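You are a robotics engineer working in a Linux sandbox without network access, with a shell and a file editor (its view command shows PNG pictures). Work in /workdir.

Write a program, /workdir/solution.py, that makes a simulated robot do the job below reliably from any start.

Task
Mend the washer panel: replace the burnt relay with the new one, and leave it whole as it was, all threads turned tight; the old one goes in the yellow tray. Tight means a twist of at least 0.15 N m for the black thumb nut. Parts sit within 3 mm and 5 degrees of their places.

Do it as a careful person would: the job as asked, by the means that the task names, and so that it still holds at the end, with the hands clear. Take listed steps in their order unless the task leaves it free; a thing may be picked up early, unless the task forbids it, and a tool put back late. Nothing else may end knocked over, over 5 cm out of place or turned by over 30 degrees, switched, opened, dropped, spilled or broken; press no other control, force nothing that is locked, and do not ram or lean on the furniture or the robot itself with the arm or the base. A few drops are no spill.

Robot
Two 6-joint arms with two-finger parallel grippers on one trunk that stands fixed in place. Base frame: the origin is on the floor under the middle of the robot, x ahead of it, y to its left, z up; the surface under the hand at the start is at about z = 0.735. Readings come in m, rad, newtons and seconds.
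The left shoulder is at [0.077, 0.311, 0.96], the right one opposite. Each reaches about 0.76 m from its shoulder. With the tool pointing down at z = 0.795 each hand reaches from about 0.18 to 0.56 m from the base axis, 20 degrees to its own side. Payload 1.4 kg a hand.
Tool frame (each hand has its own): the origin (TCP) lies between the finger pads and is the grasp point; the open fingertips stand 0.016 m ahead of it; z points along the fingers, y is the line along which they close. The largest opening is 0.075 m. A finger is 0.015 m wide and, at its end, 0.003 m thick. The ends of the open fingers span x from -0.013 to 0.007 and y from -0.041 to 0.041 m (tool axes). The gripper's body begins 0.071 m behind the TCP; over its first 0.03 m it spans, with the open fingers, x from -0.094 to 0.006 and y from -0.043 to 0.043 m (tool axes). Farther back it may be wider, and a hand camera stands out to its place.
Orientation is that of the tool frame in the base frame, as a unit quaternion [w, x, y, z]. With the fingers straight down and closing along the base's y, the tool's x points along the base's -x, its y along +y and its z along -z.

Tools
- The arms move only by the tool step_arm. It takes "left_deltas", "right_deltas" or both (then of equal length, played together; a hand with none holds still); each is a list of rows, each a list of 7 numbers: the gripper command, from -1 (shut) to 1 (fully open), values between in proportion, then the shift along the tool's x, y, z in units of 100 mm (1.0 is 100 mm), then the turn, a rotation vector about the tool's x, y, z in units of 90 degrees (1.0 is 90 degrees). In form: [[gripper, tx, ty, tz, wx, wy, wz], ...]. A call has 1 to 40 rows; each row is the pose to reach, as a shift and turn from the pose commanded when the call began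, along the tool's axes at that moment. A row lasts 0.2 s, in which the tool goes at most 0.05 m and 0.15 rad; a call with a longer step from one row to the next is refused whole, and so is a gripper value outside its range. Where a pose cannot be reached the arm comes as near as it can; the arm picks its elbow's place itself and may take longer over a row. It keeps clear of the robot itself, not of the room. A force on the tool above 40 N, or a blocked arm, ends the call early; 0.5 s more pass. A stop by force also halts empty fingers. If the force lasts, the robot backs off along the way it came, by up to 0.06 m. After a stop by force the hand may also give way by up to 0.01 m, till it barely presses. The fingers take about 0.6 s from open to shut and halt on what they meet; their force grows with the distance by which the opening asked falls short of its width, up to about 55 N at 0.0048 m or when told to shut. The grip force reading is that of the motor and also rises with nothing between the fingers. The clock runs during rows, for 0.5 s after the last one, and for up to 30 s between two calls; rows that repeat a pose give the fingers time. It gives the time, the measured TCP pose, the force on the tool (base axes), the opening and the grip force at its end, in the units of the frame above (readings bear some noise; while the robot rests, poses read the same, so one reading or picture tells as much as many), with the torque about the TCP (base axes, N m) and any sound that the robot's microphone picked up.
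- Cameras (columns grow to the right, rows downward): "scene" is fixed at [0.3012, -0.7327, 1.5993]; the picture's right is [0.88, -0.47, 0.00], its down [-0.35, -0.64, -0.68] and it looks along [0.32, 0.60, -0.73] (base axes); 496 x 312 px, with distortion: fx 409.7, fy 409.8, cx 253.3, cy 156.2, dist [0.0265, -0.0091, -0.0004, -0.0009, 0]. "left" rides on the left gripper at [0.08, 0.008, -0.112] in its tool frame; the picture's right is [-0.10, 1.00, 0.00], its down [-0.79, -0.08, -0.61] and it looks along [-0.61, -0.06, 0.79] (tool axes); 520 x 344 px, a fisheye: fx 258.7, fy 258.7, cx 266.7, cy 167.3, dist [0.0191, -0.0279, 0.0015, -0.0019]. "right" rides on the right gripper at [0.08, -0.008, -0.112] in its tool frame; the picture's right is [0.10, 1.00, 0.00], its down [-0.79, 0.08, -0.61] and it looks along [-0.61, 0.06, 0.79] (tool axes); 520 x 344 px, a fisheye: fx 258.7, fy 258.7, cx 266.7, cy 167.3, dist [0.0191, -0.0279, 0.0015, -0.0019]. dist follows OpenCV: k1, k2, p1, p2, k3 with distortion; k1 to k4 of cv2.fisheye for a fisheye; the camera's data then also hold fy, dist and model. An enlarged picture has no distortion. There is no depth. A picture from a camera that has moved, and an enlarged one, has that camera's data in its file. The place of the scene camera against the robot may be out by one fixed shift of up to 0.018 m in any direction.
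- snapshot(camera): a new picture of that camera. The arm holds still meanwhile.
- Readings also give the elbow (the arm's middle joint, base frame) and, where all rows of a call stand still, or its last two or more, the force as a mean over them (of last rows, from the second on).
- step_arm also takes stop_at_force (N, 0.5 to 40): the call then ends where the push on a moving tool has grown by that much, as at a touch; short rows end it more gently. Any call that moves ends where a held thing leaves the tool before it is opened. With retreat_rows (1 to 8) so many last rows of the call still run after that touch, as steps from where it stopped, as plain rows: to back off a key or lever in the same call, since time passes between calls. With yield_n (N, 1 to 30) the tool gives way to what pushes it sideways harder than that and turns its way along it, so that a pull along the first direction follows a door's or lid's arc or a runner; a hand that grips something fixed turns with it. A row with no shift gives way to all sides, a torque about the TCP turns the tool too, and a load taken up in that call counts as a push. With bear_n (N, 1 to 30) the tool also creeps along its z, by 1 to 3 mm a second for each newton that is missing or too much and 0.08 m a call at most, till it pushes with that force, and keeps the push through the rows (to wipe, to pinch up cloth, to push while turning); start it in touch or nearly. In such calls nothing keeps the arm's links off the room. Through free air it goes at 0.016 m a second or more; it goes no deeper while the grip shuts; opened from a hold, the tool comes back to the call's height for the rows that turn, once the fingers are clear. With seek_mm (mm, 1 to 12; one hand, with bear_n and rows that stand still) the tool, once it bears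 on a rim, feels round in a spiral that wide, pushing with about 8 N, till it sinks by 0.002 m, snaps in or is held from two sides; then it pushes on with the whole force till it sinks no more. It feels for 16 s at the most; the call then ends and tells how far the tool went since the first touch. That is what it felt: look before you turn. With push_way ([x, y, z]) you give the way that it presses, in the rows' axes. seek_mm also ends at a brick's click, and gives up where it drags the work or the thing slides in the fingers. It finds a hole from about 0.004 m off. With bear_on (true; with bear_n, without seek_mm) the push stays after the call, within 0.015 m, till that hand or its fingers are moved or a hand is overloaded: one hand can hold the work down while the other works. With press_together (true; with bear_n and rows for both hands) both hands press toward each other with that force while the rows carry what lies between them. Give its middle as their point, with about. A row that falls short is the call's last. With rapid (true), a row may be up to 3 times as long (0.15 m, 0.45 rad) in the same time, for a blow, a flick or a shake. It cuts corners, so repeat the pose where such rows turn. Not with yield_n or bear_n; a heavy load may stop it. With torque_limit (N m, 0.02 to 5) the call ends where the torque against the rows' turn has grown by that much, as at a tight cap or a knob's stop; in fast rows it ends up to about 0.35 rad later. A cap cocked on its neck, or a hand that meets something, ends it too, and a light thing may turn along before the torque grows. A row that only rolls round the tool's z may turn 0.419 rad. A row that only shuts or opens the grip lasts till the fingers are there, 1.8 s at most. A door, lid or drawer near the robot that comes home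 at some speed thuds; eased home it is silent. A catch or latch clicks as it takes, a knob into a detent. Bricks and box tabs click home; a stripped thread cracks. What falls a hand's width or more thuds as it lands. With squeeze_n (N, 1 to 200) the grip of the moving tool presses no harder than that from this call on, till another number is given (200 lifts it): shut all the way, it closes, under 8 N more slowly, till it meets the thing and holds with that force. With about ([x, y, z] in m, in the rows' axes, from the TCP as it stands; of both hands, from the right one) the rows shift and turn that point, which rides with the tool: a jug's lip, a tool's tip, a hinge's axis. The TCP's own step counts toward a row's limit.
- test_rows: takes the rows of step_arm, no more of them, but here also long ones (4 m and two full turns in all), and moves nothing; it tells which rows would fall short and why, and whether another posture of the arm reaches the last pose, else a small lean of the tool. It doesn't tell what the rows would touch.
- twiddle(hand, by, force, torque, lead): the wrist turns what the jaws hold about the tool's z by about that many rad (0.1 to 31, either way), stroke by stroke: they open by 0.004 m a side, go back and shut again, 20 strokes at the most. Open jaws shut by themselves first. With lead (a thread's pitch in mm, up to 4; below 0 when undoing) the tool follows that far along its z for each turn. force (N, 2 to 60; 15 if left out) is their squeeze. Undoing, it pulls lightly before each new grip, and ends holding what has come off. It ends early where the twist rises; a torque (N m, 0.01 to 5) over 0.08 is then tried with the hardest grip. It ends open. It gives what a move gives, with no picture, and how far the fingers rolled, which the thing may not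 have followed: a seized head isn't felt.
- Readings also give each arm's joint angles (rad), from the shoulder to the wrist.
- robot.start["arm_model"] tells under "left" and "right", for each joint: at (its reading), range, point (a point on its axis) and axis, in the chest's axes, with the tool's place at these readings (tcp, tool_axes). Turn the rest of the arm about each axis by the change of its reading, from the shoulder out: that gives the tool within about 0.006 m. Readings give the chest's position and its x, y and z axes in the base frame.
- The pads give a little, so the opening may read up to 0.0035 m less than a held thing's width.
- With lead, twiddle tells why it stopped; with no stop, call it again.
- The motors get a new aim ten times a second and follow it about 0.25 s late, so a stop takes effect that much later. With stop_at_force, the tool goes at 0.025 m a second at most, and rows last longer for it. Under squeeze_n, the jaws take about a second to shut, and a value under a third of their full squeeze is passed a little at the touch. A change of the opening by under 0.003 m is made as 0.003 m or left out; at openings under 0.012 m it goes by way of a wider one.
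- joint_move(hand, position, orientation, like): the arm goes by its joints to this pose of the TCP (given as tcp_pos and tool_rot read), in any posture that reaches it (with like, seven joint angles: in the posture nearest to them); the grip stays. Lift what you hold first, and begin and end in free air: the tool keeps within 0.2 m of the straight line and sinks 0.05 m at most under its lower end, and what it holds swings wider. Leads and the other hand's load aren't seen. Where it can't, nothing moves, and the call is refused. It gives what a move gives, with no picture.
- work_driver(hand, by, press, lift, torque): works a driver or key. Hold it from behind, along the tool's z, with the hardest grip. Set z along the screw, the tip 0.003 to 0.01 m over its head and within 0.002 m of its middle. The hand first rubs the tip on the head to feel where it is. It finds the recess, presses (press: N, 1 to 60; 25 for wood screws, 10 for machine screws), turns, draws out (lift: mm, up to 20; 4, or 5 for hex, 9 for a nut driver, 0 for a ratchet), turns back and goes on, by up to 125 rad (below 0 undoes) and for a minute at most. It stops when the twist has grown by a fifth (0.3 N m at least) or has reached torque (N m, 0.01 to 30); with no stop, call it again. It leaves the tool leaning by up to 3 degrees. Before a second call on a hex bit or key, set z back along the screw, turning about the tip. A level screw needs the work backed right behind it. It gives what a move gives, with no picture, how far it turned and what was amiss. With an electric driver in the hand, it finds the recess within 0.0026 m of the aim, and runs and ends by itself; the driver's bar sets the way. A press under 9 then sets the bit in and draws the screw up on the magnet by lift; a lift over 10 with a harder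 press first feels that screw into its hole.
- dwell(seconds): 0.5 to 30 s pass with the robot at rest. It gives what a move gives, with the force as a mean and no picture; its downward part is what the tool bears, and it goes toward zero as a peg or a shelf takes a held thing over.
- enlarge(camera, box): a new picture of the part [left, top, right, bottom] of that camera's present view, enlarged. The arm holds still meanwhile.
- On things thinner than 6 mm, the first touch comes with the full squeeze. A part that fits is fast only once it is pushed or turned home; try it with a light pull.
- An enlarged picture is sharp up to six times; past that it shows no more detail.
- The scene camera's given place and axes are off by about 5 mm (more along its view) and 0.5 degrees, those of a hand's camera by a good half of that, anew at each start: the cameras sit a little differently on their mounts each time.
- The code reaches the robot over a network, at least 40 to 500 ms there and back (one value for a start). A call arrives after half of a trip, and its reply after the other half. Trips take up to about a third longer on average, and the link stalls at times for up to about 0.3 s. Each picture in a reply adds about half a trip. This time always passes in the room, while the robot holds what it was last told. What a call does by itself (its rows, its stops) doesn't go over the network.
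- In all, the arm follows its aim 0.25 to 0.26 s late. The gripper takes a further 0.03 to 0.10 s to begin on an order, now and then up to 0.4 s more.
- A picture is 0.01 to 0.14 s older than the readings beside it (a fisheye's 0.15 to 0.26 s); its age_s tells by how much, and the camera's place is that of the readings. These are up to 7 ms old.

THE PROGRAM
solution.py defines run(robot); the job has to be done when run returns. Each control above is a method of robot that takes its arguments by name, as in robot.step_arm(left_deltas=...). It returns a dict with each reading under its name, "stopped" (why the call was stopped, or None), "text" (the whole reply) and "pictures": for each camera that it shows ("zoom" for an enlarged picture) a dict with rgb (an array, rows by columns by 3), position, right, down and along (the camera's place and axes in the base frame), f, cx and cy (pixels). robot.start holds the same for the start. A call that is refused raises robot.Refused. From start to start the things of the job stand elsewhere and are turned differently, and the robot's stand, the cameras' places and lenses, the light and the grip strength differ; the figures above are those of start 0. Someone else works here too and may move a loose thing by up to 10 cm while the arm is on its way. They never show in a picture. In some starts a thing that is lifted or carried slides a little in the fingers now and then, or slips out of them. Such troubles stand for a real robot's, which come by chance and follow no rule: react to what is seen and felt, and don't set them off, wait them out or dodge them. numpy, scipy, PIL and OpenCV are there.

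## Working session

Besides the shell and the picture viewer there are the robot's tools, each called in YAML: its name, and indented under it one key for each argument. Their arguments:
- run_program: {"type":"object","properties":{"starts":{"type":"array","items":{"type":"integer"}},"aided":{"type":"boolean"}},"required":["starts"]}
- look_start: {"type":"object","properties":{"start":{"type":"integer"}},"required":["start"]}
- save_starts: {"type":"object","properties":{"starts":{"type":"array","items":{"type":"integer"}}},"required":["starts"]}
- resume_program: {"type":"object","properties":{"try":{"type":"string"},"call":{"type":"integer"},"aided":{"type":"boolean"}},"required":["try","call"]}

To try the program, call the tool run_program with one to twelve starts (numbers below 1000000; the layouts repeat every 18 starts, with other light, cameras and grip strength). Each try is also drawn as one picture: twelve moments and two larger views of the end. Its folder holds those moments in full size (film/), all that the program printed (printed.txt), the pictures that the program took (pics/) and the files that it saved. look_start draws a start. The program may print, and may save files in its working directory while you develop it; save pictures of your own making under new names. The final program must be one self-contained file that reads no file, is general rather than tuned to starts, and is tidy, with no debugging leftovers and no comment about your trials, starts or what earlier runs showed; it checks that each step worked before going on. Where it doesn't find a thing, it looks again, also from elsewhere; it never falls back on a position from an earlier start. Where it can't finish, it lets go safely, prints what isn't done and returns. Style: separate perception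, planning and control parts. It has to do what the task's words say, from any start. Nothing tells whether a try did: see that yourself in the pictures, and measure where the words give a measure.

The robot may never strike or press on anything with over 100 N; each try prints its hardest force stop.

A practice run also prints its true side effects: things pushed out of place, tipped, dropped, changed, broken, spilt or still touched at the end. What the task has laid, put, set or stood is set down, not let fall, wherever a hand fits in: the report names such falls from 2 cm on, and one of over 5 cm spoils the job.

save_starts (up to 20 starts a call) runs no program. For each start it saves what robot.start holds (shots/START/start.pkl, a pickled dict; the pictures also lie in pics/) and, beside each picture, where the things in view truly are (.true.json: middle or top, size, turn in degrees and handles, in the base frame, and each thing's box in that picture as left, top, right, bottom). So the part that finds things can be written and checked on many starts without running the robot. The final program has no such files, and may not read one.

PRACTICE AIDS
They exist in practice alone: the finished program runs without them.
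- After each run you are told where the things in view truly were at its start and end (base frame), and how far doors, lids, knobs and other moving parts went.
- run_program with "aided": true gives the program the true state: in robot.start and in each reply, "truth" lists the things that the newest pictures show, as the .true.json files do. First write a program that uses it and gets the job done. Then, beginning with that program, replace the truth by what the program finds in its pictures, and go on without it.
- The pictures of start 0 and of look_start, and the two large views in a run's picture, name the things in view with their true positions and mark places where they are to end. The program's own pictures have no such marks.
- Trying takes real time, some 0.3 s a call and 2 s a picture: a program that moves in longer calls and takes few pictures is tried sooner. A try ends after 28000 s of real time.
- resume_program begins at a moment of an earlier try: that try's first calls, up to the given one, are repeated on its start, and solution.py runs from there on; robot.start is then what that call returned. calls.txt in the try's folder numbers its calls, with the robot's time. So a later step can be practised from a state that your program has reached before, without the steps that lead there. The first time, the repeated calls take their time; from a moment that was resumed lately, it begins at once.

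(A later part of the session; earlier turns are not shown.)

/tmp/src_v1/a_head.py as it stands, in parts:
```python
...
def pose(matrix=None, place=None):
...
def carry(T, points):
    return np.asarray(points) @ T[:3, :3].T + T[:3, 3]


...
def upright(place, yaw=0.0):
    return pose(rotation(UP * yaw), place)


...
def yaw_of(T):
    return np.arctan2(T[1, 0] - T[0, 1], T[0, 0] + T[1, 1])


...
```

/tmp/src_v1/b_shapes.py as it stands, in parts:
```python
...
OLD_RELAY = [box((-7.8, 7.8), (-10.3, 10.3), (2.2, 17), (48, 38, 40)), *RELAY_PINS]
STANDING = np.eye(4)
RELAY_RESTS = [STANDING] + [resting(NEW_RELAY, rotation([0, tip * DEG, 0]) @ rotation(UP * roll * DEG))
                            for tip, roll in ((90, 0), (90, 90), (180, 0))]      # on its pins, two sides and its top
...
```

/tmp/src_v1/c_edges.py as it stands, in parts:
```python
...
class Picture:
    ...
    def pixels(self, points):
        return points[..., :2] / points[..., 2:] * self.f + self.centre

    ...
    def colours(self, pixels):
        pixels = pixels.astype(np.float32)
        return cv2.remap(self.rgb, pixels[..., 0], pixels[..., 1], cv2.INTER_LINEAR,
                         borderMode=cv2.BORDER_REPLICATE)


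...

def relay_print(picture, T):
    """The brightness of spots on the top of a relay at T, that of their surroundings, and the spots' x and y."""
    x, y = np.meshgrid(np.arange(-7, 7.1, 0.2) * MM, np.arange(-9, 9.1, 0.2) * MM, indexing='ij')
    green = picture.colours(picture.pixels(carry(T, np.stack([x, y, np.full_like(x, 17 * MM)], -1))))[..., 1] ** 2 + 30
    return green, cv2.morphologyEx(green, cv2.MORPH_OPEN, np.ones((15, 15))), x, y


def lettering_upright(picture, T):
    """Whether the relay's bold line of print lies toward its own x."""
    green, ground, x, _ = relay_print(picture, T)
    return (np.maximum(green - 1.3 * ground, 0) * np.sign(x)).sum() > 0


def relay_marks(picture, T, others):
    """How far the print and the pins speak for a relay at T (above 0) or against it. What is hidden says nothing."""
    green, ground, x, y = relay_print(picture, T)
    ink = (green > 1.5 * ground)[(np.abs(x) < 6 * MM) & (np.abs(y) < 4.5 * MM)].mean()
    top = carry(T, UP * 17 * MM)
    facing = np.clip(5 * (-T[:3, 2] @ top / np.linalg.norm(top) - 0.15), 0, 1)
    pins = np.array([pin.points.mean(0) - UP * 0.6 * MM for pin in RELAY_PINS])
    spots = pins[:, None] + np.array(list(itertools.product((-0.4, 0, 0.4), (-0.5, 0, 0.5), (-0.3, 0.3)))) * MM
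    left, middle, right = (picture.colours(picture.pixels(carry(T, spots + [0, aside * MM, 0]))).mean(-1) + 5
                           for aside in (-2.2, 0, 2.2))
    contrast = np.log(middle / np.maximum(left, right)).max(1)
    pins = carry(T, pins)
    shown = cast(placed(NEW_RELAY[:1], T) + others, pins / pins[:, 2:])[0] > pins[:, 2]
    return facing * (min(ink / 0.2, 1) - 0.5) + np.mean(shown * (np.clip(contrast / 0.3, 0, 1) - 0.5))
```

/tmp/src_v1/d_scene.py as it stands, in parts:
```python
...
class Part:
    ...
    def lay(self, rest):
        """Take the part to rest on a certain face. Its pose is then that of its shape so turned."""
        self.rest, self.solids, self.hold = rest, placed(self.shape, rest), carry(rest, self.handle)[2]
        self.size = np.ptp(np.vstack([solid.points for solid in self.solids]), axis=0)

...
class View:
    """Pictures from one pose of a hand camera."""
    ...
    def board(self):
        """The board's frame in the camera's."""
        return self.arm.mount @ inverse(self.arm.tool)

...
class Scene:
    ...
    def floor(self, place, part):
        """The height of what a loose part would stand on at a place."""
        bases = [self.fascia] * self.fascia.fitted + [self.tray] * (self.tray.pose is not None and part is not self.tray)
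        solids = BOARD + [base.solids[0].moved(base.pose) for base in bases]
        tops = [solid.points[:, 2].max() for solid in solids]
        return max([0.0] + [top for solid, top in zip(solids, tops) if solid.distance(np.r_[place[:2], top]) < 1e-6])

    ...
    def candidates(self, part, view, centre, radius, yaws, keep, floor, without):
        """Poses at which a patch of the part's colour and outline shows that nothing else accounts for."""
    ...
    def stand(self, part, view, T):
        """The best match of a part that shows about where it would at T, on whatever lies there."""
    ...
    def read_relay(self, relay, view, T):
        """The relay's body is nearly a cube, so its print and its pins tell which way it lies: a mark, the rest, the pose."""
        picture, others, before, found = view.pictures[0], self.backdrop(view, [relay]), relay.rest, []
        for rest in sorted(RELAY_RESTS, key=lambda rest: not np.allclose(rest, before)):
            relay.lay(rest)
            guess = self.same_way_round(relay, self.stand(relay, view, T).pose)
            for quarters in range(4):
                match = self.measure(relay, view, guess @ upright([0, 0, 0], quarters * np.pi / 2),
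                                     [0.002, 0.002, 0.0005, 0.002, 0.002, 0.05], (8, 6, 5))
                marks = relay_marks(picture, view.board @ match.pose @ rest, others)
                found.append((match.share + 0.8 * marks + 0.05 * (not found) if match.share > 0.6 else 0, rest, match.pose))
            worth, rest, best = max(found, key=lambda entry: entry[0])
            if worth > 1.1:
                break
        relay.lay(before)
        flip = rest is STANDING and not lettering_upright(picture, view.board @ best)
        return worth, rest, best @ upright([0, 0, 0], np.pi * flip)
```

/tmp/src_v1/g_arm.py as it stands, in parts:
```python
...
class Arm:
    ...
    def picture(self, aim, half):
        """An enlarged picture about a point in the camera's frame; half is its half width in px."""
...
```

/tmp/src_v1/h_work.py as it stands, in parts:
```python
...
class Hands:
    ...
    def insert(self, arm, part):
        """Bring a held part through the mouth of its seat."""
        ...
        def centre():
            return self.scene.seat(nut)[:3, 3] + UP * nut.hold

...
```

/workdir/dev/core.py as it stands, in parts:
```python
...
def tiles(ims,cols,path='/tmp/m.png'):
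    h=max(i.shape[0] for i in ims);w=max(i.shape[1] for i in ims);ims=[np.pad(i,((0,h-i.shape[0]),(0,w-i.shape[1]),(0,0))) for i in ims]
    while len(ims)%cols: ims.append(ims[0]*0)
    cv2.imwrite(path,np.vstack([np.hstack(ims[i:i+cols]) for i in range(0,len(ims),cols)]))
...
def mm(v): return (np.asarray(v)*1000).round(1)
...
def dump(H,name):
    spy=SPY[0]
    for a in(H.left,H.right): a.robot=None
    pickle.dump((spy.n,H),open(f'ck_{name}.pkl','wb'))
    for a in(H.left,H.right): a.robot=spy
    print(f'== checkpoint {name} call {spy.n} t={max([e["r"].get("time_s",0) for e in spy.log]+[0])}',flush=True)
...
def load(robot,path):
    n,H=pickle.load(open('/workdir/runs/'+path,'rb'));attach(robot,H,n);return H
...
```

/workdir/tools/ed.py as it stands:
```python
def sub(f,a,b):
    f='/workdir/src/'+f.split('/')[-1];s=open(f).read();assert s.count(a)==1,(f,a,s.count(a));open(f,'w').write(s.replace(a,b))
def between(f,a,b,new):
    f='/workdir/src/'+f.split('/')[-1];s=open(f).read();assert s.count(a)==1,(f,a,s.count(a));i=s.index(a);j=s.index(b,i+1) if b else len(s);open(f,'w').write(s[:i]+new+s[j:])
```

```bash
cd /workdir; sed -n 1,260p src/c_edges.py
```

```text
# ======================================================================================
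# Perception: matching shapes to pictures (all in the camera's frame)
# ======================================================================================

HUE_FIRST = (np.eye(3) - 0.6 / 3).astype(np.float32)      # plays brightness down, and shadows with it
SHADOW = 0.45                                             # share of the light left in a shadow
BLOOM = 0.3                                               # px by which light spreads into dark
SLACK = [0.6 * MM, 0.6 * MM, 0.004]                       # how a part lies in a seat that has some play


class Picture:
    """An enlarged, hence undistorted, picture."""

    def __init__(self, data):
        self.rgb = data['rgb'].astype(np.float32)
        self.f = data['f']
        self.centre = np.array([data['cx'], data['cy']])
        self.size = np.array(self.rgb.shape[1::-1])

    def pixels(self, points):
        return points[..., :2] / points[..., 2:] * self.f + self.centre

    def rays(self, pixels):
        return np.c_[(pixels - self.centre) / self.f, np.ones(len(pixels))]

    def colours(self, pixels):
        pixels = pixels.astype(np.float32)
        return cv2.remap(self.rgb, pixels[..., 0], pixels[..., 1], cv2.INTER_LINEAR,
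                         borderMode=cv2.BORDER_REPLICATE)


def camera_pose(data):
    return pose(squared(np.array([data['right'], data['down'], data['along']]).T), data['position'])


def cast(solids, rays):
    """Depth, index of the solid (-1 for none) and face normal that each ray meets."""
    depth, which, normal = np.full(len(rays), np.inf), np.full(len(rays), -1), np.zeros((len(rays), 3))
    for i, solid in enumerate(solids):
        z = solid.points[:, 2:]
        if z.max() < 0.01:
            continue
        near = np.arange(len(rays))
        if z.min() > 0.01:
            seen = solid.points[:, :2] / z
            near = near[((rays[:, :2] >= seen.min(0)) & (rays[:, :2] <= seen.max(0))).all(1)]
        if not len(near):
            continue
        slope = rays[near] @ solid.normals.T
        t = -solid.offsets / np.where(np.abs(slope) < 1e-12, 1e-12, slope)
        entries = np.where(slope < 0, t, -np.inf)
        face, entry = entries.argmax(1), entries.max(1)
        hit = (entry <= np.where(slope < 0, np.inf, t).min(1)) & (entry > 0) & (entry < depth[near])
        near = near[hit]
        depth[near], which[near], normal[near] = entry[hit], i, solid.normals[face[hit]]
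    return depth, which, normal


def shade(solids, which, normal, up):
    colours = np.array([solid.colour for solid in solids] + [MAT])
    return colours[which] * np.where(which < 0, 1, 0.68 + 0.32 * (normal @ up))[:, None]


def outline(picture, solids, others, up, step=7.0):
    """Points on the solids' visible edges, their normals in the picture, the colour steps there and their solids.

    Each has two steps: with what lies behind the edge lit, and in shadow. Zero stands for any step.
    """
    points, ways, owner = [np.zeros((0, 3))], [np.zeros((0, 3))], [np.zeros(0, int)]
    for i, solid in enumerate(solids):
        if solid.dull:
            continue
        front = solid.offsets[solid.edges[:, 2:]] > 0
        shown = (front[:, 0] != front[:, 1]) | (front[:, 0] & solid.crease)
        a, b = solid.points[solid.edges[shown, 0]], solid.points[solid.edges[shown, 1]]
        if not len(a):
            continue
        length = np.linalg.norm(b - a, axis=1) * picture.f / np.maximum((a[:, 2] + b[:, 2]) / 2, 0.12)
        ends = np.cumsum(length)
        marks = np.arange(step / 2, ends[-1], step)
        k = np.searchsorted(ends, marks)
        points.append(b[k] + (a - b)[k] * ((ends[k] - marks) / length[k])[:, None])
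        ways.append((b - a)[k])
        owner.append(np.full(len(k), i))
    points, ways, owner = np.vstack(points), np.vstack(ways), np.concatenate(owner)
    pixels = picture.pixels(points)
    keep = (points[:, 2] > 0.04) & ((pixels > 4) & (pixels < picture.size - 5)).all(1)
    points, ways, owner, pixels = points[keep], ways[keep], owner[keep], pixels[keep]
    along = ways[:, :2] - points[:, :2] / points[:, 2:] * ways[:, 2:]
    normals = along[:, ::-1] * [-1, 1] / (np.linalg.norm(along, axis=1)[:, None] + 1e-12)
    probes = pixels + np.array([-2.5, -0.15, 0.15, 2.5])[:, None, None] * normals
    everything = solids + others
    depth, which, faces = cast(everything, picture.rays(probes.reshape(-1, 2)))
    colour = shade(everything, which, faces, up).reshape(4, -1, 3)
    behind = depth.reshape(4, -1)[1:3] - points[:, 2]
    own = (which.reshape(4, -1)[1:3] == owner) & (behind < MM)
    steps = np.linalg.norm(np.diff(colour, axis=0), axis=2)
    shiny = np.array([solid.shiny for solid in solids])[owner]
    keep = own.any(0) & (behind.min(0) > -MM) & (steps[0] < 25) & ((steps[1] > 40) | shiny) & (steps[2] < 25)
    dimmed = colour[1:3] * np.where(own, 1, SHADOW)[..., None]
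    jumps = np.stack([colour[2] - colour[1], dimmed[1] - dimmed[0]], 1) * ~shiny[:, None, None]
    return points[keep], normals[keep], jumps[keep], owner[keep]


def find_edges(picture, pixels, normals, jumps, reach):
    """How far along each normal the expected colour step lies, and how well it shows (0 to 1)."""
    offsets = np.arange(-reach - 4, reach + 4.1)
    line = pixels[:, None] + offsets[None, :, None] * normals[:, None]
    aside = (normals[:, ::-1] * [1, -1])[:, None]
    profile = sum(picture.colours(line + k * aside) for k in range(-2, 3)) / 5
    slope = gaussian_filter1d(profile @ HUE_FIRST, 1.1, axis=1, order=1)[:, 3:-3]
    jumps = jumps @ HUE_FIRST
    offsets = offsets[4:-4]
    size, change = np.linalg.norm(jumps, axis=2, keepdims=True), np.linalg.norm(slope, axis=2)[:, None]
    rise = np.where(size > 0, np.einsum('nrc,nkc->nkr', slope, jumps / (size + 1e-6)), change)
    before, here, after = rise[..., :-2], rise[..., 1:-1], rise[..., 2:]
    likeness = here / (change[..., 1:-1] + 1e-6)
    strength = np.clip(here / (0.12 * np.maximum(size, [[20], [40]])), 0, 1)
    peak = (here >= before) & (here > after) & (likeness > [[0.55], [0.7]]) & (here > 1.2) & (strength > 0.25)
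    strength *= [[1], [0.7]]
    score = peak * strength * likeness * np.exp(-0.5 * (offsets / reach) ** 2)
    best = np.arange(len(pixels)), *np.unravel_index(score.reshape(len(pixels), -1).argmax(1), score.shape[1:])
    a, b, c = before[best], here[best], after[best]
    found = score[best] > 0
    distance = offsets[best[2]] + 0.5 * (a - c) / np.minimum(a - 2 * b + c, -1e-6) + BLOOM * np.sign(jumps[:, 0].sum(1))
    return distance * found, strength[best] * found


class Match:
    """A fitted pose; count edge points, a share of all that should show, agree with it."""

    def __init__(self, T, count=0, share=0.0, spread=None, slides=None):
        self.pose, self.count, self.share, self.spread, self.slides = T, count, share, spread, slides


def slid(slides):
    return [upright([x, y, 0], yaw) for x, y, yaw in slides.reshape(-1, 3)]


def fit_shape(pictures, solids, T, others, up, freedom, reaches=(10, 6, 3, 3), pivot=None, step=7.0, loose=()):
    """Refine the pose T of a shape. Freedom is how far it may stray along and about the pivot's axes.

    Each loose group of solids belongs to the shape, but may slide a little in its level plane.
    """
    pivot = np.eye(4) if pivot is None else pivot
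    prior, moved = np.diag(1 / np.r_[freedom, SLACK * len(loose)] ** 2), np.zeros(6 + 3 * len(loose))
    group = np.repeat(np.arange(-1, len(loose)), [len(solids), *map(len, loose)])
    for reach in reaches:
        shape, frame, rows = placed(solids, T), T @ pivot, []
        for body, slide in zip(loose, slid(moved[6:])):
            shape += placed(body, T @ slide)
        for picture in pictures:
            points, normals, jumps, owner = outline(picture, shape, others, up, step)
            if not len(points):
                continue
            span = max(3, round(reach * (picture.f / pictures[0].f) ** 0.7))
            distance, weight = find_edges(picture, picture.pixels(points), normals, jumps, span)
            pull = np.c_[normals, -(normals * points[:, :2]).sum(1) / points[:, 2]] * (picture.f / points[:, 2:])
            sliding = np.c_[pull @ T[:3, :2], np.cross(points - T[:3, 3], pull) @ T[:3, 2]]
            rows.append(np.column_stack([pull @ frame[:3, :3], np.cross(points - frame[:3, 3], pull) @ frame[:3, :3],
                                         *[sliding * (group[owner, None] == k) for k in range(len(loose))],
                                         distance, weight, np.full(len(points), span),
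                                         np.maximum(1.3, 0.35 * MM * picture.f / points[:, 2])]))
        if not rows:
            return Match(T)
        rows = np.vstack(rows)
        J, (distance, weight, span, tolerance) = rows[:, :-4], rows[:, -4:].T
        change = np.zeros(len(moved))
        for width in np.geomspace(0.6, 0.15, 8):
            trust = 0.4 * weight / (1 + ((distance - J @ change) / np.maximum(width * span, 0.7)) ** 2) ** 2
            information = J.T @ (J * trust[:, None]) + prior
            change = np.linalg.solve(information, J.T @ (trust * distance) - prior @ moved)
        moved += change
        T = frame @ twist(change[:6]) @ inverse(pivot)
    good = (weight > 0) & (np.abs(distance - J @ change) < tolerance)
    return Match(T, int(good.sum()), float(good.mean()), np.linalg.inv(information), moved[6:])


def sweep(picture, solids, starts, others, up, frame, ranges, keep=1, step=12.0, blur=2.5):
    """Try a grid of shifts and turns in the given frame from some poses; those whose edges match best."""
    soft = cv2.GaussianBlur(picture.rgb @ HUE_FIRST, (0, 0), blur)
    slopes = np.concatenate([cv2.Sobel(soft, -1, 1, 0), cv2.Sobel(soft, -1, 0, 1)], 2) / 8
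    slopes /= np.linalg.norm(slopes, axis=2, keepdims=True) + 4 / blur
    cells = np.stack(np.meshgrid(*[np.arange(np.size(r)) for r in ranges], indexing='ij'), -1).reshape(-1, 6)
    grid = np.stack([np.atleast_1d(r)[c] for r, c in zip(ranges, cells.T)], 1).astype(float)
    found = []
    for T in starts:
        points, normals, jumps, _ = outline(picture, placed(solids, T), others, up, step)
        jumps = jumps @ HUE_FIRST
        jumps *= [[1], [0.85]] / (np.linalg.norm(jumps, axis=2, keepdims=True) + 1e-6)
        wanted = np.concatenate([normals[:, None, :1] * jumps, normals[:, None, 1:] * jumps], 2).astype(np.float32)
        local, scores, shiny = carry(inverse(frame), points), [], ~jumps.any((1, 2))
        for part in np.array_split(grid, len(grid) // 500 + 1):
            tried = carry(frame, local @ rotation(part[:, 3:]).transpose(0, 2, 1) + part[:, None, :3])
            pixels = np.rint(picture.pixels(tried)).astype(int)
            inside = ((pixels >= 0) & (pixels < picture.size)).all(2)
            pixels = np.clip(pixels, 0, picture.size - 1)
            there = slopes[pixels[..., 1], pixels[..., 0]]
            agreement = np.maximum(*[np.einsum('knc,nc->kn', there, wanted[:, k]) for k in range(2)])
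            across = there[:, shiny, :3] * normals[shiny, :1] + there[:, shiny, 3:] * normals[shiny, 1:]
            agreement[:, shiny] = np.linalg.norm(across, axis=2)
            scores.append((np.maximum(agreement, 0) ** 2 * inside).sum(1) / (len(points) + 3))
        scores = np.concatenate(scores)
        for _ in range(keep):
            best = scores.argmax()
            found.append((scores[best], frame @ twist(grid[best]) @ inverse(frame) @ T))
            scores[np.abs(cells - cells[best]).max(1) <= 2] = -1
    return [T for _, T in sorted(found, key=lambda entry: -entry[0])[:keep]]


def likeness(rgb, colour):
    """How well colours agree, from 0 to 1. Brightness counts for little, as glare and shade change it."""
    difference = rgb - colour
    bright = difference.mean(-1)
    strength = np.linalg.norm(colour - colour.mean(-1, keepdims=True), axis=-1)
    hue = np.linalg.norm(difference - bright[..., None], axis=-1) / (10 + 0.3 * strength)
    return np.exp(-0.5 * (hue ** 2 + (bright / 55) ** 2))


def white_balance(picture, solids, up):
    """The gains that turn the picture's colours into the model's, judged on the board and the mat."""
    pixels = np.array(list(itertools.product(*[np.linspace(5, size - 6, 36) for size in picture.size])))
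    _, which, normal = cast(solids, picture.rays(pixels))
    model, seen = shade(solids, which, normal, up), picture.colours(pixels[None])[0]
    usable = (model.min(1) > 100) & (seen.max(1) < 250) & (seen[:, 2] > 0.95 * seen[:, 0]) & (seen.min(1) > 40)
    return np.median(model[usable] / seen[usable], axis=0) if usable.sum() > 30 else np.ones(3)


def blobs(score, footprint, yaws):
    """How well, and at which yaw, a footprint (corners, in cells) covers a high score and is ringed by a low one."""
    radius = int(np.linalg.norm(footprint, axis=1).max()) + 6
    best, turn = np.full(score.shape, -1.0, np.float32), np.zeros(score.shape)
    for yaw in yaws:
        inner = np.zeros((2 * radius + 1,) * 2, np.uint8)
        corners = (footprint @ rotation(UP * yaw)[:2, :2].T)[:, ::-1] + radius
        cv2.fillConvexPoly(inner, cv2.convexHull(np.rint(corners * 16).astype(np.int32)), 1, shift=4)
        ring = cv2.dilate(inner, np.ones((11, 11), np.uint8)) - cv2.dilate(inner, np.ones((3, 3), np.uint8))
        here = cv2.filter2D(score, -1, (inner / inner.sum() - ring / ring.sum()).astype(np.float32),
                            borderType=cv2.BORDER_CONSTANT)
        turn[here > best] = yaw
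        best = np.maximum(best, here)
    return best, turn


def circles(image, radius):
    """How well the edges about each cell run in a circle."""
    slope = cv2.Sobel(image, -1, 1, 0) + 1j * cv2.Sobel(image, -1, 0, 1)
    way = (slope ** 2).sum(2) / ((np.abs(slope) ** 2).sum(2) + 20 ** 2)
    marks = np.arange(-int(radius) - 3, int(radius) + 4)
    offset = marks + 1j * marks[:, None]
    ring = np.exp(-0.5 * (np.abs(offset) - radius) ** 2)
    return fftconvolve(way, ring / ring.sum() * np.exp(-2j * np.angle(offset)), 'same').real


def peaks(score, keep):
    """The cells of the highest peaks; one near the middle counts for more."""
    cells, radius = np.argwhere((score == maximum_filter(score, 11)) & (score > 0.06)), len(score) / 2
    worth = score[tuple(cells.T)] / (1 + ((cells / radius - 1) ** 2).sum(1))
    return [tuple(cells[k]) for k in np.argsort(-worth)[:keep]]
```

```bash
cd /workdir; cat > /tmp/e1.py <<'E'
import sys;sys.path.insert(0,'/workdir/tools')
from ed import *
sub('b_shapes.py','''STANDING = np.eye(4)
''','''RELAY_PRINT = [[(-5, 1.7), (-3, 1.7), (-4, 1.7), (-4, 5), (-4.9, 4.3)],           # the strokes of "12 V" over "10 A"
               [(-2.2, 4.3), (-1.3, 5), (-0.4, 4.2), (-2.3, 1.7), (-0.2, 1.7)], [(2, 5), (3.5, 1.6), (5, 5)],
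               [(-4.9, -5.1), (-2.9, -5.1), (-3.9, -5.1), (-3.9, -1.8), (-4.8, -2.4)],
               [(np.cos(a) - 1.3, 1.7 * np.sin(a) - 3.4) for a in np.linspace(0, 2 * np.pi, 13)],
               [(1.9, -5.2), (3.4, -1.8), (4.9, -5.2)], [(2.4, -4), (4.4, -4)]]
STANDING = np.eye(4)
''')
between('c_edges.py','def relay_print(',"    top = carry(T, UP * 17 * MM)",'''def legibility(picture, T):
    """How well the top of a relay at T shows its print the right way round, in light or shade (up to 1)."""
    sheet = np.zeros((61, 61), np.float32)
    for stroke in RELAY_PRINT:
        cv2.polylines(sheet, [np.int32(16 * (30 + np.array(stroke) * [5, -5]))], False, 1, shift=4)
    y, x = np.meshgrid(*[np.arange(36, -37, -1) * MM / 5] * 2)
    green = picture.colours(picture.pixels(carry(T, np.stack([x, y, np.full_like(x, 17 * MM)], -1))))[..., 1]
    ink = cv2.morphologyEx(np.log(green + 5), cv2.MORPH_TOPHAT, np.ones((11, 11)))
    return cv2.matchTemplate(*[cv2.GaussianBlur(image, (0, 0), 1.5) for image in (ink, sheet)], cv2.TM_CCOEFF_NORMED).max()


def relay_marks(picture, T, others):
    """How far the print and the pins speak for a relay at T (above 0) or against it. What is hidden says nothing."""
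''')
sub('c_edges.py','facing * (min(ink / 0.2, 1) - 0.5)','facing * np.clip((legibility(picture, T) - 0.5) / 0.6, -0.5, 0.5)')
sub('d_scene.py','''        flip = rest is STANDING and not lettering_upright(picture, view.board @ best)
        return worth, rest, best @ upright([0, 0, 0], np.pi * flip)''','''        return worth, rest, best''')
E
python /tmp/e1.py; cat > /tmp/coll2.py <<'E'
import sys;sys.path.insert(0,'/workdir/dev')
from core import *
D=pickle.load(open('/tmp/relay_views.pkl','rb'));out=[]
k=0
for run,n,sc,v,e in D:
    if run=='038_start119':
        k+=1
        if k>6 and k%6: continue
    for p in v.pictures+e['after']: p.rgb=p.rgb.astype(np.uint8)
    e['after']=e['after'][:4]
    out.append((run,n,sc,v,e))
pickle.dump(out,open('/tmp/relay_views.pkl','wb'));print(len(out))
E
python /tmp/coll2.py; cat > /tmp/lr.py <<'E'
import sys;sys.path.insert(0,'/workdir/dev')
from core import *
import core
D=pickle.load(open('/tmp/relay_views.pkl','rb'))
for run,n,sc,v,e in D[int(sys.argv[1])::2]:
    for p in v.pictures+e['after']: p.rgb=p.rgb.astype(np.float32)
    p=sc.new_relay;centre=e['scene']['aim'];p.lay(STANDING)
    yaws=np.arange(-90,90,5)*DEG
    for T in sc.candidates(p,v,centre,0.15 if abs(centre[2]-.01)<1e-6 else 0.05,yaws,2,sc.floor(centre,p),[p]):
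        aim=carry(v.board@T,UP*p.size[2]/2)
        pics=[q for q in e['after'] if np.linalg.norm(q.pixels(aim)-260)<120]
        if not pics: continue
        close=View(v.arm,pics[:1]);m=sc.stand(p,close,T)
        w,rest,T2=sc.read_relay(p,close,m.pose)
        k=[i for i,r in enumerate(RELAY_RESTS) if r is rest][0]
        print(run,n,mm(m.pose[:3,3]),round(m.share,2),m.count,'->',round(w,2),k,mm(T2[:3,3]),round(yaw_of(T2)/DEG),np.round([legibility(pics[0],close.board@T2@rest@upright([0,0,0],a*np.pi/2)) for a in range(4)],2),flush=True)
        break
E
(python /tmp/lr.py 0 > /tmp/a0.txt & python /tmp/lr.py 1 > /tmp/a1.txt; wait); sort -k1,1 -k2,2n /tmp/a0.txt /tmp/a1.txt
```

```text
109
031_start9 14 [-50.5 212.5   9.4] 1.0 149 -> 1.45 0 [-50.5 212.6   9.5] 69 [0.88 0.34 0.32 0.41]
032_start9 202 [-51.3 211.3  10.6] 0.83 200 -> 1.32 0 [-51.4 211.   11. ] 69 [0.87 0.34 0.32 0.41]
033_start1 14 [-53.9 301.5   9.2] 0.97 115 -> 1.39 0 [-53.9 301.5   9.4] 36 [0.89 0.35 0.32 0.4 ]
033_start12 14 [-91.6 244.3  -0. ] 0.23 27 -> 1.2 0 [-95.8 244.5   0.2] 164 [0.87 0.35 0.31 0.4 ]
033_start12 204 [-97.8 243.7   1.9] 0.84 208 -> 1.29 0 [-97.9 243.3   2.4] 165 [0.86 0.33 0.32 0.41]
033_start12 219 [-126.9  209.7    1.2] 0.96 234 -> 1.42 0 [-127.2  209.7    1.5] 1 [0.87 0.33 0.32 0.41]
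033_start3 14 [-93.8 241.4   0.1] 0.76 110 -> 1.18 0 [-93.9 241.4   0.3] 156 [0.87 0.33 0.32 0.42]
033_start3 20 [-99.3 244.   -0. ] 0.34 41 -> 0.41 3 [-91.5 241.3   0.1] -22 [0.23 0.1  0.03 0.06]
033_start5 20 [-46.7 320.3   9.4] 0.81 120 -> 1.32 0 [-46.9 320.3   9.7] -35 [0.89 0.35 0.33 0.41]
033_start5 209 [-48.3 321.3  11.2] 0.8 193 -> 1.25 0 [-48.6 321.5  11.5] -35 [0.85 0.33 0.32 0.42]
036_start1 18 [-53.7 301.4   9.2] 0.99 142 -> 1.4 0 [-53.7 301.4   9.3] 36 [0.89 0.35 0.32 0.4 ]
037_start18 18 [ 11.1 251.1  15.4] 0.73 120 -> 1.13 0 [ 10.8 251.2  15.7] 147 [0.89 0.35 0.32 0.41]
037_start18 284 [ 11.2 250.5  15.3] 0.98 162 -> 1.44 0 [ 11.2 250.4  15.3] 147 [0.88 0.34 0.32 0.41]
037_start18 300 [-125.9  211.4    1.3] 0.98 236 -> 1.43 0 [-126.2  211.5    1.7] 0 [0.87 0.33 0.33 0.41]
037_start19 18 [-53.9 301.4   9.5] 0.86 136 -> 1.4 0 [-54.2 301.4  10. ] 36 [0.89 0.35 0.32 0.4 ]
037_start20 18 [-39.5 271.5   9.2] 0.84 140 -> 1.27 0 [-39.7 271.5   9.6] -158 [0.88 0.34 0.32 0.39]
037_start20 224 [-41.5 270.7  10.5] 0.79 184 -> 1.24 0 [-41.7 270.6  10.6] -158 [0.87 0.34 0.32 0.4 ]
037_start21 18 [-94.  241.3   0.1] 0.81 117 -> 1.2 0 [-94.  241.3   0.3] 156 [0.87 0.33 0.32 0.42]
037_start21 25 [-99.4 243.8   0. ] 0.25 24 -> 0.32 3 [-91.5 241.3   0. ] 158 [0.06 0.06 0.24 0.13]
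037_start21 226 [-95.  240.4   1.1] 0.92 198 -> 1.38 0 [-95.2 239.9   1.6] 158 [0.87 0.34 0.33 0.41]
037_start21 238 [-126.3  211.5    0.2] 0.77 135 -> 1.33 0 [-126.4  211.6    0.3] 0 [0.88 0.34 0.33 0.41]
037_start22 22 [-76.7 280.4   9.2] 0.77 105 -> 1.21 0 [-76.7 280.4   9.2] -55 [0.88 0.34 0.32 0.4 ]
037_start22 230 [-76.7 280.6  10.5] 0.98 215 -> 1.34 0 [-77.  281.1  11.2] -55 [0.86 0.34 0.32 0.4 ]
037_start23 19 [-46.8 320.    9.3] 0.82 119 -> 1.33 0 [-47.  320.    9.6] -35 [0.88 0.35 0.33 0.4 ]
037_start24 18 [ 15.  318.4   9.3] 0.94 149 -> 1.42 0 [ 14.8 318.3   9.6] -93 [0.89 0.34 0.32 0.42]
037_start24 234 [ 13.  318.5   8.9] 0.96 174 -> 1.42 0 [ 13.  318.5   8.9] -92 [0.88 0.32 0.32 0.41]
037_start26 18 [ -5.4 326.3   9.5] 0.89 132 -> 1.35 0 [ -5.8 326.1  10. ] -34 [0.89 0.35 0.33 0.4 ]
037_start26 212 [ -5.2 325.9   9.7] 0.74 157 -> 1.42 0 [ -6.1 326.9  11.1] -35 [0.89 0.34 0.32 0.4 ]
037_start28 18 [-50.8 271.5   9.7] 0.84 134 -> 1.26 0 [-51.1 271.5  10.1] 135 [0.88 0.34 0.34 0.41]
037_start28 224 [-51.7 271.   10.7] 0.85 207 -> 1.31 0 [-52.1 270.6  11.3] 135 [0.84 0.34 0.33 0.42]
037_start28 238 [-125.3  208.4    1.1] 0.98 237 -> 1.42 0 [-125.6  208.4    1.5] 1 [0.86 0.33 0.32 0.41]
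037_start29 25 [-100.6  292.8    0. ] 0.73 101 -> 0.75 1 [-100.2  292.7    0.8] 163 [0.33 0.41 0.87 0.35]
037_start31 18 [-45.6 248.    8.8] 0.92 130 -> 1.43 0 [-45.6 248.    8.6] -8 [0.86 0.33 0.33 0.42]
037_start31 216 [-50.  248.6   9.8] 0.91 212 -> 0.49 3 [-48.4 248.1  10.3] -8 [0.19 0.29 0.09 0.13]
037_start32 18 [ 22.7 289.1   9.7] 0.93 148 -> 1.36 0 [ 22.3 289.   10.2] 61 [0.89 0.35 0.33 0.41]
038_start108 18 [ 10.9 251.1  15.5] 0.75 123 -> 1.14 0 [ 10.5 251.1  15.9] 147 [0.88 0.35 0.32 0.41]
038_start108 249 [ 11.  250.5  15.4] 0.7 172 -> 1.44 0 [  9.2 248.4  18.3] 148 [0.85 0.34 0.32 0.42]
038_start108 261 [-128.2  211.1    1.1] 0.98 235 -> 1.43 0 [-128.5  211.1    1.4] 1 [0.86 0.34 0.32 0.41]
038_start109 18 [-53.8 301.6   9.2] 0.94 113 -> 1.37 0 [-53.9 301.5   9.5] 36 [0.89 0.35 0.33 0.41]
038_start109 247 [-54.  301.5  10.1] 1.0 247 -> 1.44 0 [-54.8 301.2  11. ] 36 [0.88 0.34 0.33 0.41]
038_start110 18 [-39.3 271.7   9.2] 0.77 126 -> 1.17 0 [-39.4 271.7   9.4] -158 [0.9  0.35 0.33 0.4 ]
038_start110 238 [-39.5 271.    9.4] 0.68 164 -> 1.29 0 [-40.1 273.3  11.9] -158 [0.83 0.32 0.31 0.43]
038_start110 254 [-128.3  210.4    1.5] 0.94 225 -> 1.25 0 [-128.5  210.7    1.9] -50 [0.87 0.34 0.31 0.42]
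038_start111 18 [-94.  241.5   0.1] 0.85 123 -> 1.29 0 [-94.  241.5   0.3] 156 [0.87 0.34 0.32 0.42]
038_start111 242 [-94.4 241.5  -0.1] 0.96 136 -> 1.42 0 [-94.3 241.5  -0.1] 158 [0.89 0.35 0.33 0.4 ]
038_start111 258 [-128.1  213.8    0.7] 0.96 232 -> 1.41 0 [-128.2  213.8    0.9] 0 [0.87 0.34 0.32 0.41]
038_start112 22 [-76.8 280.3   9.2] 0.73 104 -> 1.18 0 [-76.8 280.3   9.2] -55 [0.89 0.35 0.33 0.41]
038_start112 247 [-77.6 281.2  10.6] 0.95 208 -> 1.34 0 [-77.8 281.5  10.9] -55 [0.86 0.35 0.33 0.4 ]
038_start113 18 [-46.5 320.3   9.3] 0.76 112 -> 1.23 0 [-46.7 320.2   9.5] -35 [0.89 0.35 0.33 0.41]
038_start113 262 [-48.2 321.   11.1] 0.8 195 -> 1.24 0 [-48.5 321.2  11.3] -35 [0.86 0.33 0.32 0.42]
038_start114 18 [ 15.1 318.6   9.3] 0.91 139 -> 1.41 0 [ 14.8 318.6   9.6] -93 [0.87 0.34 0.33 0.41]
038_start114 240 [ 13.1 318.7   9.3] 0.92 165 -> 1.4 0 [ 13.2 318.7   9.4] -92 [0.88 0.33 0.33 0.41]
038_start115 19 [ 32.2 271.4   9.2] 0.7 112 -> 1.13 0 [ 32.1 271.4   9.4] 90 [0.89 0.36 0.33 0.41]
038_start115 232 [ -5.3 309.    9.7] 1.0 205 -> 1.45 0 [ -5.4 309.    9.9] 86 [0.89 0.35 0.32 0.4 ]
038_start115 236 [ -5.  309.5   9.8] 0.73 182 -> 1.45 0 [ -6.2 309.8  11.2] 86 [0.89 0.34 0.33 0.41]
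038_start115 247 [-125.8  214.5    1.5] 0.9 217 -> 1.36 0 [-126.1  214.6    1.9] 0 [0.87 0.34 0.32 0.41]
038_start118 18 [-50.5 271.5   9.4] 0.81 131 -> 1.22 0 [-50.7 271.4   9.7] 135 [0.88 0.35 0.33 0.41]
038_start118 255 [-51.7 270.9  10.5] 0.85 207 -> 1.31 0 [-52.1 270.6  11.1] 135 [0.85 0.34 0.33 0.42]
038_start118 270 [-125.9  209.1    1. ] 0.98 235 -> 1.41 0 [-126.3  209.2    1.4] 0 [0.87 0.34 0.32 0.41]
038_start119 25 [-100.8  292.5   -0. ] 0.85 121 -> 0.76 1 [-100.3  292.5    0.6] 163 [0.33 0.41 0.88 0.36]
038_start119 258 [-102.1  294.6    0.8] 0.99 178 -> 0.77 1 [-102.2  294.6    2.6] 163 [0.33 0.41 0.88 0.34]
038_start119 262 [-101.9  293.1    0.6] 0.63 154 -> 1.4 1 [-101.2  293.7    1.1] 163 [0.09 0.07 0.14 0.07]
038_start119 269 [-101.6  293.8   -0.1] 0.66 103 -> 0.62 1 [-100.7  293.7    0.3] 163 [0.32 0.41 0.86 0.34]
038_start119 276 [-100.9  293.5    0. ] 0.96 101 -> 0.73 1 [-99.5 293.4   0.2] 161 [0.32 0.4  0.87 0.34]
038_start119 319 [-124.6  210.1    0. ] 0.59 143 -> 1.1 1 [-124.2  209.9    1.2] 0 [0.09 0.04 0.12 0.07]
038_start119 353 [-124.6  210.    -0.1] 0.36 63 -> 1.04 1 [-124.3  210.2    1.6] 0 [0.13 0.05 0.13 0.17]
038_start119 390 [-124.2  210.    -0.1] 0.52 93 -> 1.1 1 [-124.3  210.     1.2] 0 [0.03 0.02 0.05 0.09]
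038_start119 422 [-124.6  210.3   -0. ] 0.53 129 -> 1.06 1 [-124.3  210.3    1.4] 0 [0.04 0.08 0.1  0.12]
038_start119 458 [-124.7  210.2    0. ] 0.54 130 -> 1.07 1 [-124.3  210.1    1.3] 0 [0.09 0.01 0.13 0.14]
038_start119 494 [-124.7  210.2    0. ] 0.55 132 -> 1.08 1 [-124.3  210.1    1.3] 0 [0.16 0.12 0.05 0.02]
038_start119 529 [-124.6  210.1   -0. ] 0.52 124 -> 1.08 1 [-124.2  210.3    1.6] 0 [0.06 0.1  0.18 0.13]
038_start119 563 [-124.8  210.1    0. ] 0.53 128 -> 0.89 1 [-124.4  210.1    1.5] 0 [0.09 0.   0.12 0.06]
038_start121 18 [-45.1 247.8   8.8] 0.92 119 -> 1.39 0 [-45.  247.8   8.6] -9 [0.84 0.32 0.33 0.42]
038_start121 236 [-48.5 247.9   8.2] 1.0 217 -> 1.45 0 [-48.3 247.8   7.9] -7 [0.9  0.34 0.32 0.41]
038_start122 18 [ 22.9 288.9   9.6] 0.93 148 -> 1.34 0 [ 22.5 288.8  10.2] 61 [0.88 0.34 0.33 0.41]
038_start122 232 [ 22.1 287.6  10.9] 1.0 245 -> 1.4 0 [ 23.  288.6   9.3] 61 [0.89 0.34 0.33 0.4 ]
039_start11 18 [  6.3 141.6   9. ] 0.59 38 -> 0 0 [  4.7 141.6   9. ] -179 [0.26 0.16 0.19 0.25]
039_start11 25 [-100.1  292.6   -0.1] 0.84 113 -> 0.75 1 [-99.7 292.6   0.7] 162 [0.32 0.39 0.89 0.34]
039_start11 29 [-100.8  292.9    0.5] 0.94 185 -> 0.79 1 [-97.6 288.6   0.1] -107 [ 0.05  0.05  0.11 -0.01]
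039_start11 42 [-128.5  216.1   -0. ] 0.56 84 -> 1.19 1 [-127.7  215.5    0. ] 90 [0.04 0.15 0.17 0.09]
039_start11 48 [-127.5  217.3   -0.6] 0.98 232 -> 0.8 1 [-127.7  215.1    0.1] -89 [0.24 0.09 0.19 0.21]
039_start11 61 [-34.9 121.3   9. ] 0.26 15 -> 0 0 [-48.4 124.6  17. ] 0 [0.02 0.04 0.21 0.08]
039_start11 68 [-122.4  208.6   -0. ] 0.8 109 -> 1.2 0 [-122.4  208.6   -0. ] -90 [0.87 0.36 0.32 0.41]
039_start17 22 [-114.9  263.4    0.4] 0.98 237 -> 1.4 1 [-114.9  263.4    1.9] 108 [0.86 0.34 0.32 0.41]
039_start17 38 [-121.1  205.2    0. ] 0.73 114 -> 1.17 0 [-121.1  205.2    0. ] 89 [0.87 0.34 0.32 0.41]
039_start47 18 [  6.1 141.8   9. ] 0.61 40 -> 0.35 0 [  6.  141.9   9. ] 180 [0.25 0.15 0.17 0.29]
039_start47 25 [-100.7  292.9   -0.1] 0.72 102 -> 0.75 1 [-100.3  292.9    0.7] 163 [0.32 0.4  0.88 0.34]
039_start47 29 [-101.   293.2    0.3] 0.94 182 -> 0.75 1 [-101.   293.2    1.9] -17 [-0.01  0.09  0.13  0.01]
039_start47 43 [-128.2  214.6   -0. ] 0.55 87 -> 1.04 1 [-127.4  214.    -0. ] 91 [0.18 0.1  0.22 0.17]
039_start47 48 [-127.5  215.6   -0.5] 0.98 230 -> 0.86 1 [-127.5  215.4    1. ] -89 [0.25 0.1  0.18 0.26]
039_start47 60 [-124.6  211.3    0. ] 0.8 129 -> 1.2 0 [-124.6  211.3    0.1] -92 [0.88 0.34 0.33 0.41]
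039_start53 22 [-114.6  263.3    0.1] 0.95 226 -> 1.37 1 [-114.6  263.3    1.7] 108 [0.86 0.34 0.32 0.4 ]
039_start53 36 [-38.1 120.8   9. ] 0.4 37 -> 0 0 [-41.1 120.8   9. ] -180 [ 0.2   0.05 -0.02  0.01]
039_start53 43 [-122.6  206.7   -0. ] 0.61 87 -> 1.06 0 [-122.6  206.7    0. ] 89 [0.88 0.36 0.33 0.42]
041_start134 18 [ -5.5 326.3   9.6] 0.87 130 -> 1.33 0 [ -5.9 326.2  10.1] -34 [0.89 0.35 0.33 0.41]
041_start134 22 [ -5.4 324.9   9.9] 0.72 164 -> 1.43 0 [ -6.5 326.1  11.7] -35 [0.88 0.35 0.31 0.41]
041_start134 26 [ -5.4 325.8   9.7] 0.94 203 -> 1.35 0 [ -5.4 325.7   9.9] -35 [0.89 0.35 0.32 0.41]
041_start134 30 [  1.1 318.9   0. ] 0.93 96 -> 1.43 0 [ -6.5 326.5  11.4] -35 [0.88 0.35 0.31 0.41]
041_start134 34 [ -5.3 325.9   9.7] 0.93 151 -> 1.33 0 [ -5.4 325.7   9.9] -35 [0.89 0.35 0.32 0.4 ]
041_start134 38 [ -5.2 325.4   9.6] 0.95 161 -> 1.42 0 [ -5.4 325.6   9.8] -35 [0.9  0.36 0.32 0.4 ]
041_start134 42 [ -5.3 325.9   9.9] 0.93 153 -> 1.31 0 [ -5.5 325.7  10.2] -35 [0.88 0.35 0.33 0.41]
041_start138 18 [-91.8 244.4  -0. ] 0.26 29 -> 1.0 0 [-95.7 244.5  -0. ] 164 [0.86 0.37 0.31 0.4 ]
041_start138 22 [-93.4 246.1   0. ] 0.48 100 -> 1.43 0 [-96.6 244.2   1.4] 165 [0.87 0.33 0.33 0.41]
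041_start138 26 [-96.1 244.2   0.7] 0.97 178 -> 1.3 0 [-97.1 244.5   1.1] 164 [0.87 0.32 0.32 0.41]
041_start138 30 [-96.7 243.9   0.6] 0.89 163 -> 1.34 0 [-96.9 244.    0.8] 164 [0.87 0.31 0.32 0.42]
```

```bash
cd /workdir; cat > /tmp/l2.py <<'E'
import sys;sys.path.insert(0,'/workdir/dev')
from core import *
D=pickle.load(open('/tmp/relay_views.pkl','rb'));ims=[]
want=[('037_start31',216),('033_start3',20),('039_start11',29),('039_start11',48),('041_start138',22),('039_start47',43)]
for run,n,sc,v,e in D:
    if (run,n) in want:
        ims.append(e['after'][0].rgb[...,::-1].astype(np.uint8));print(run,n,len(e['after']))
tiles(ims,3)
E
python /tmp/l2.py
```

```text
033_start3 20 1
037_start31 216 1
039_start11 29 1
039_start11 48 1
039_start47 43 2
041_start138 22 1
```

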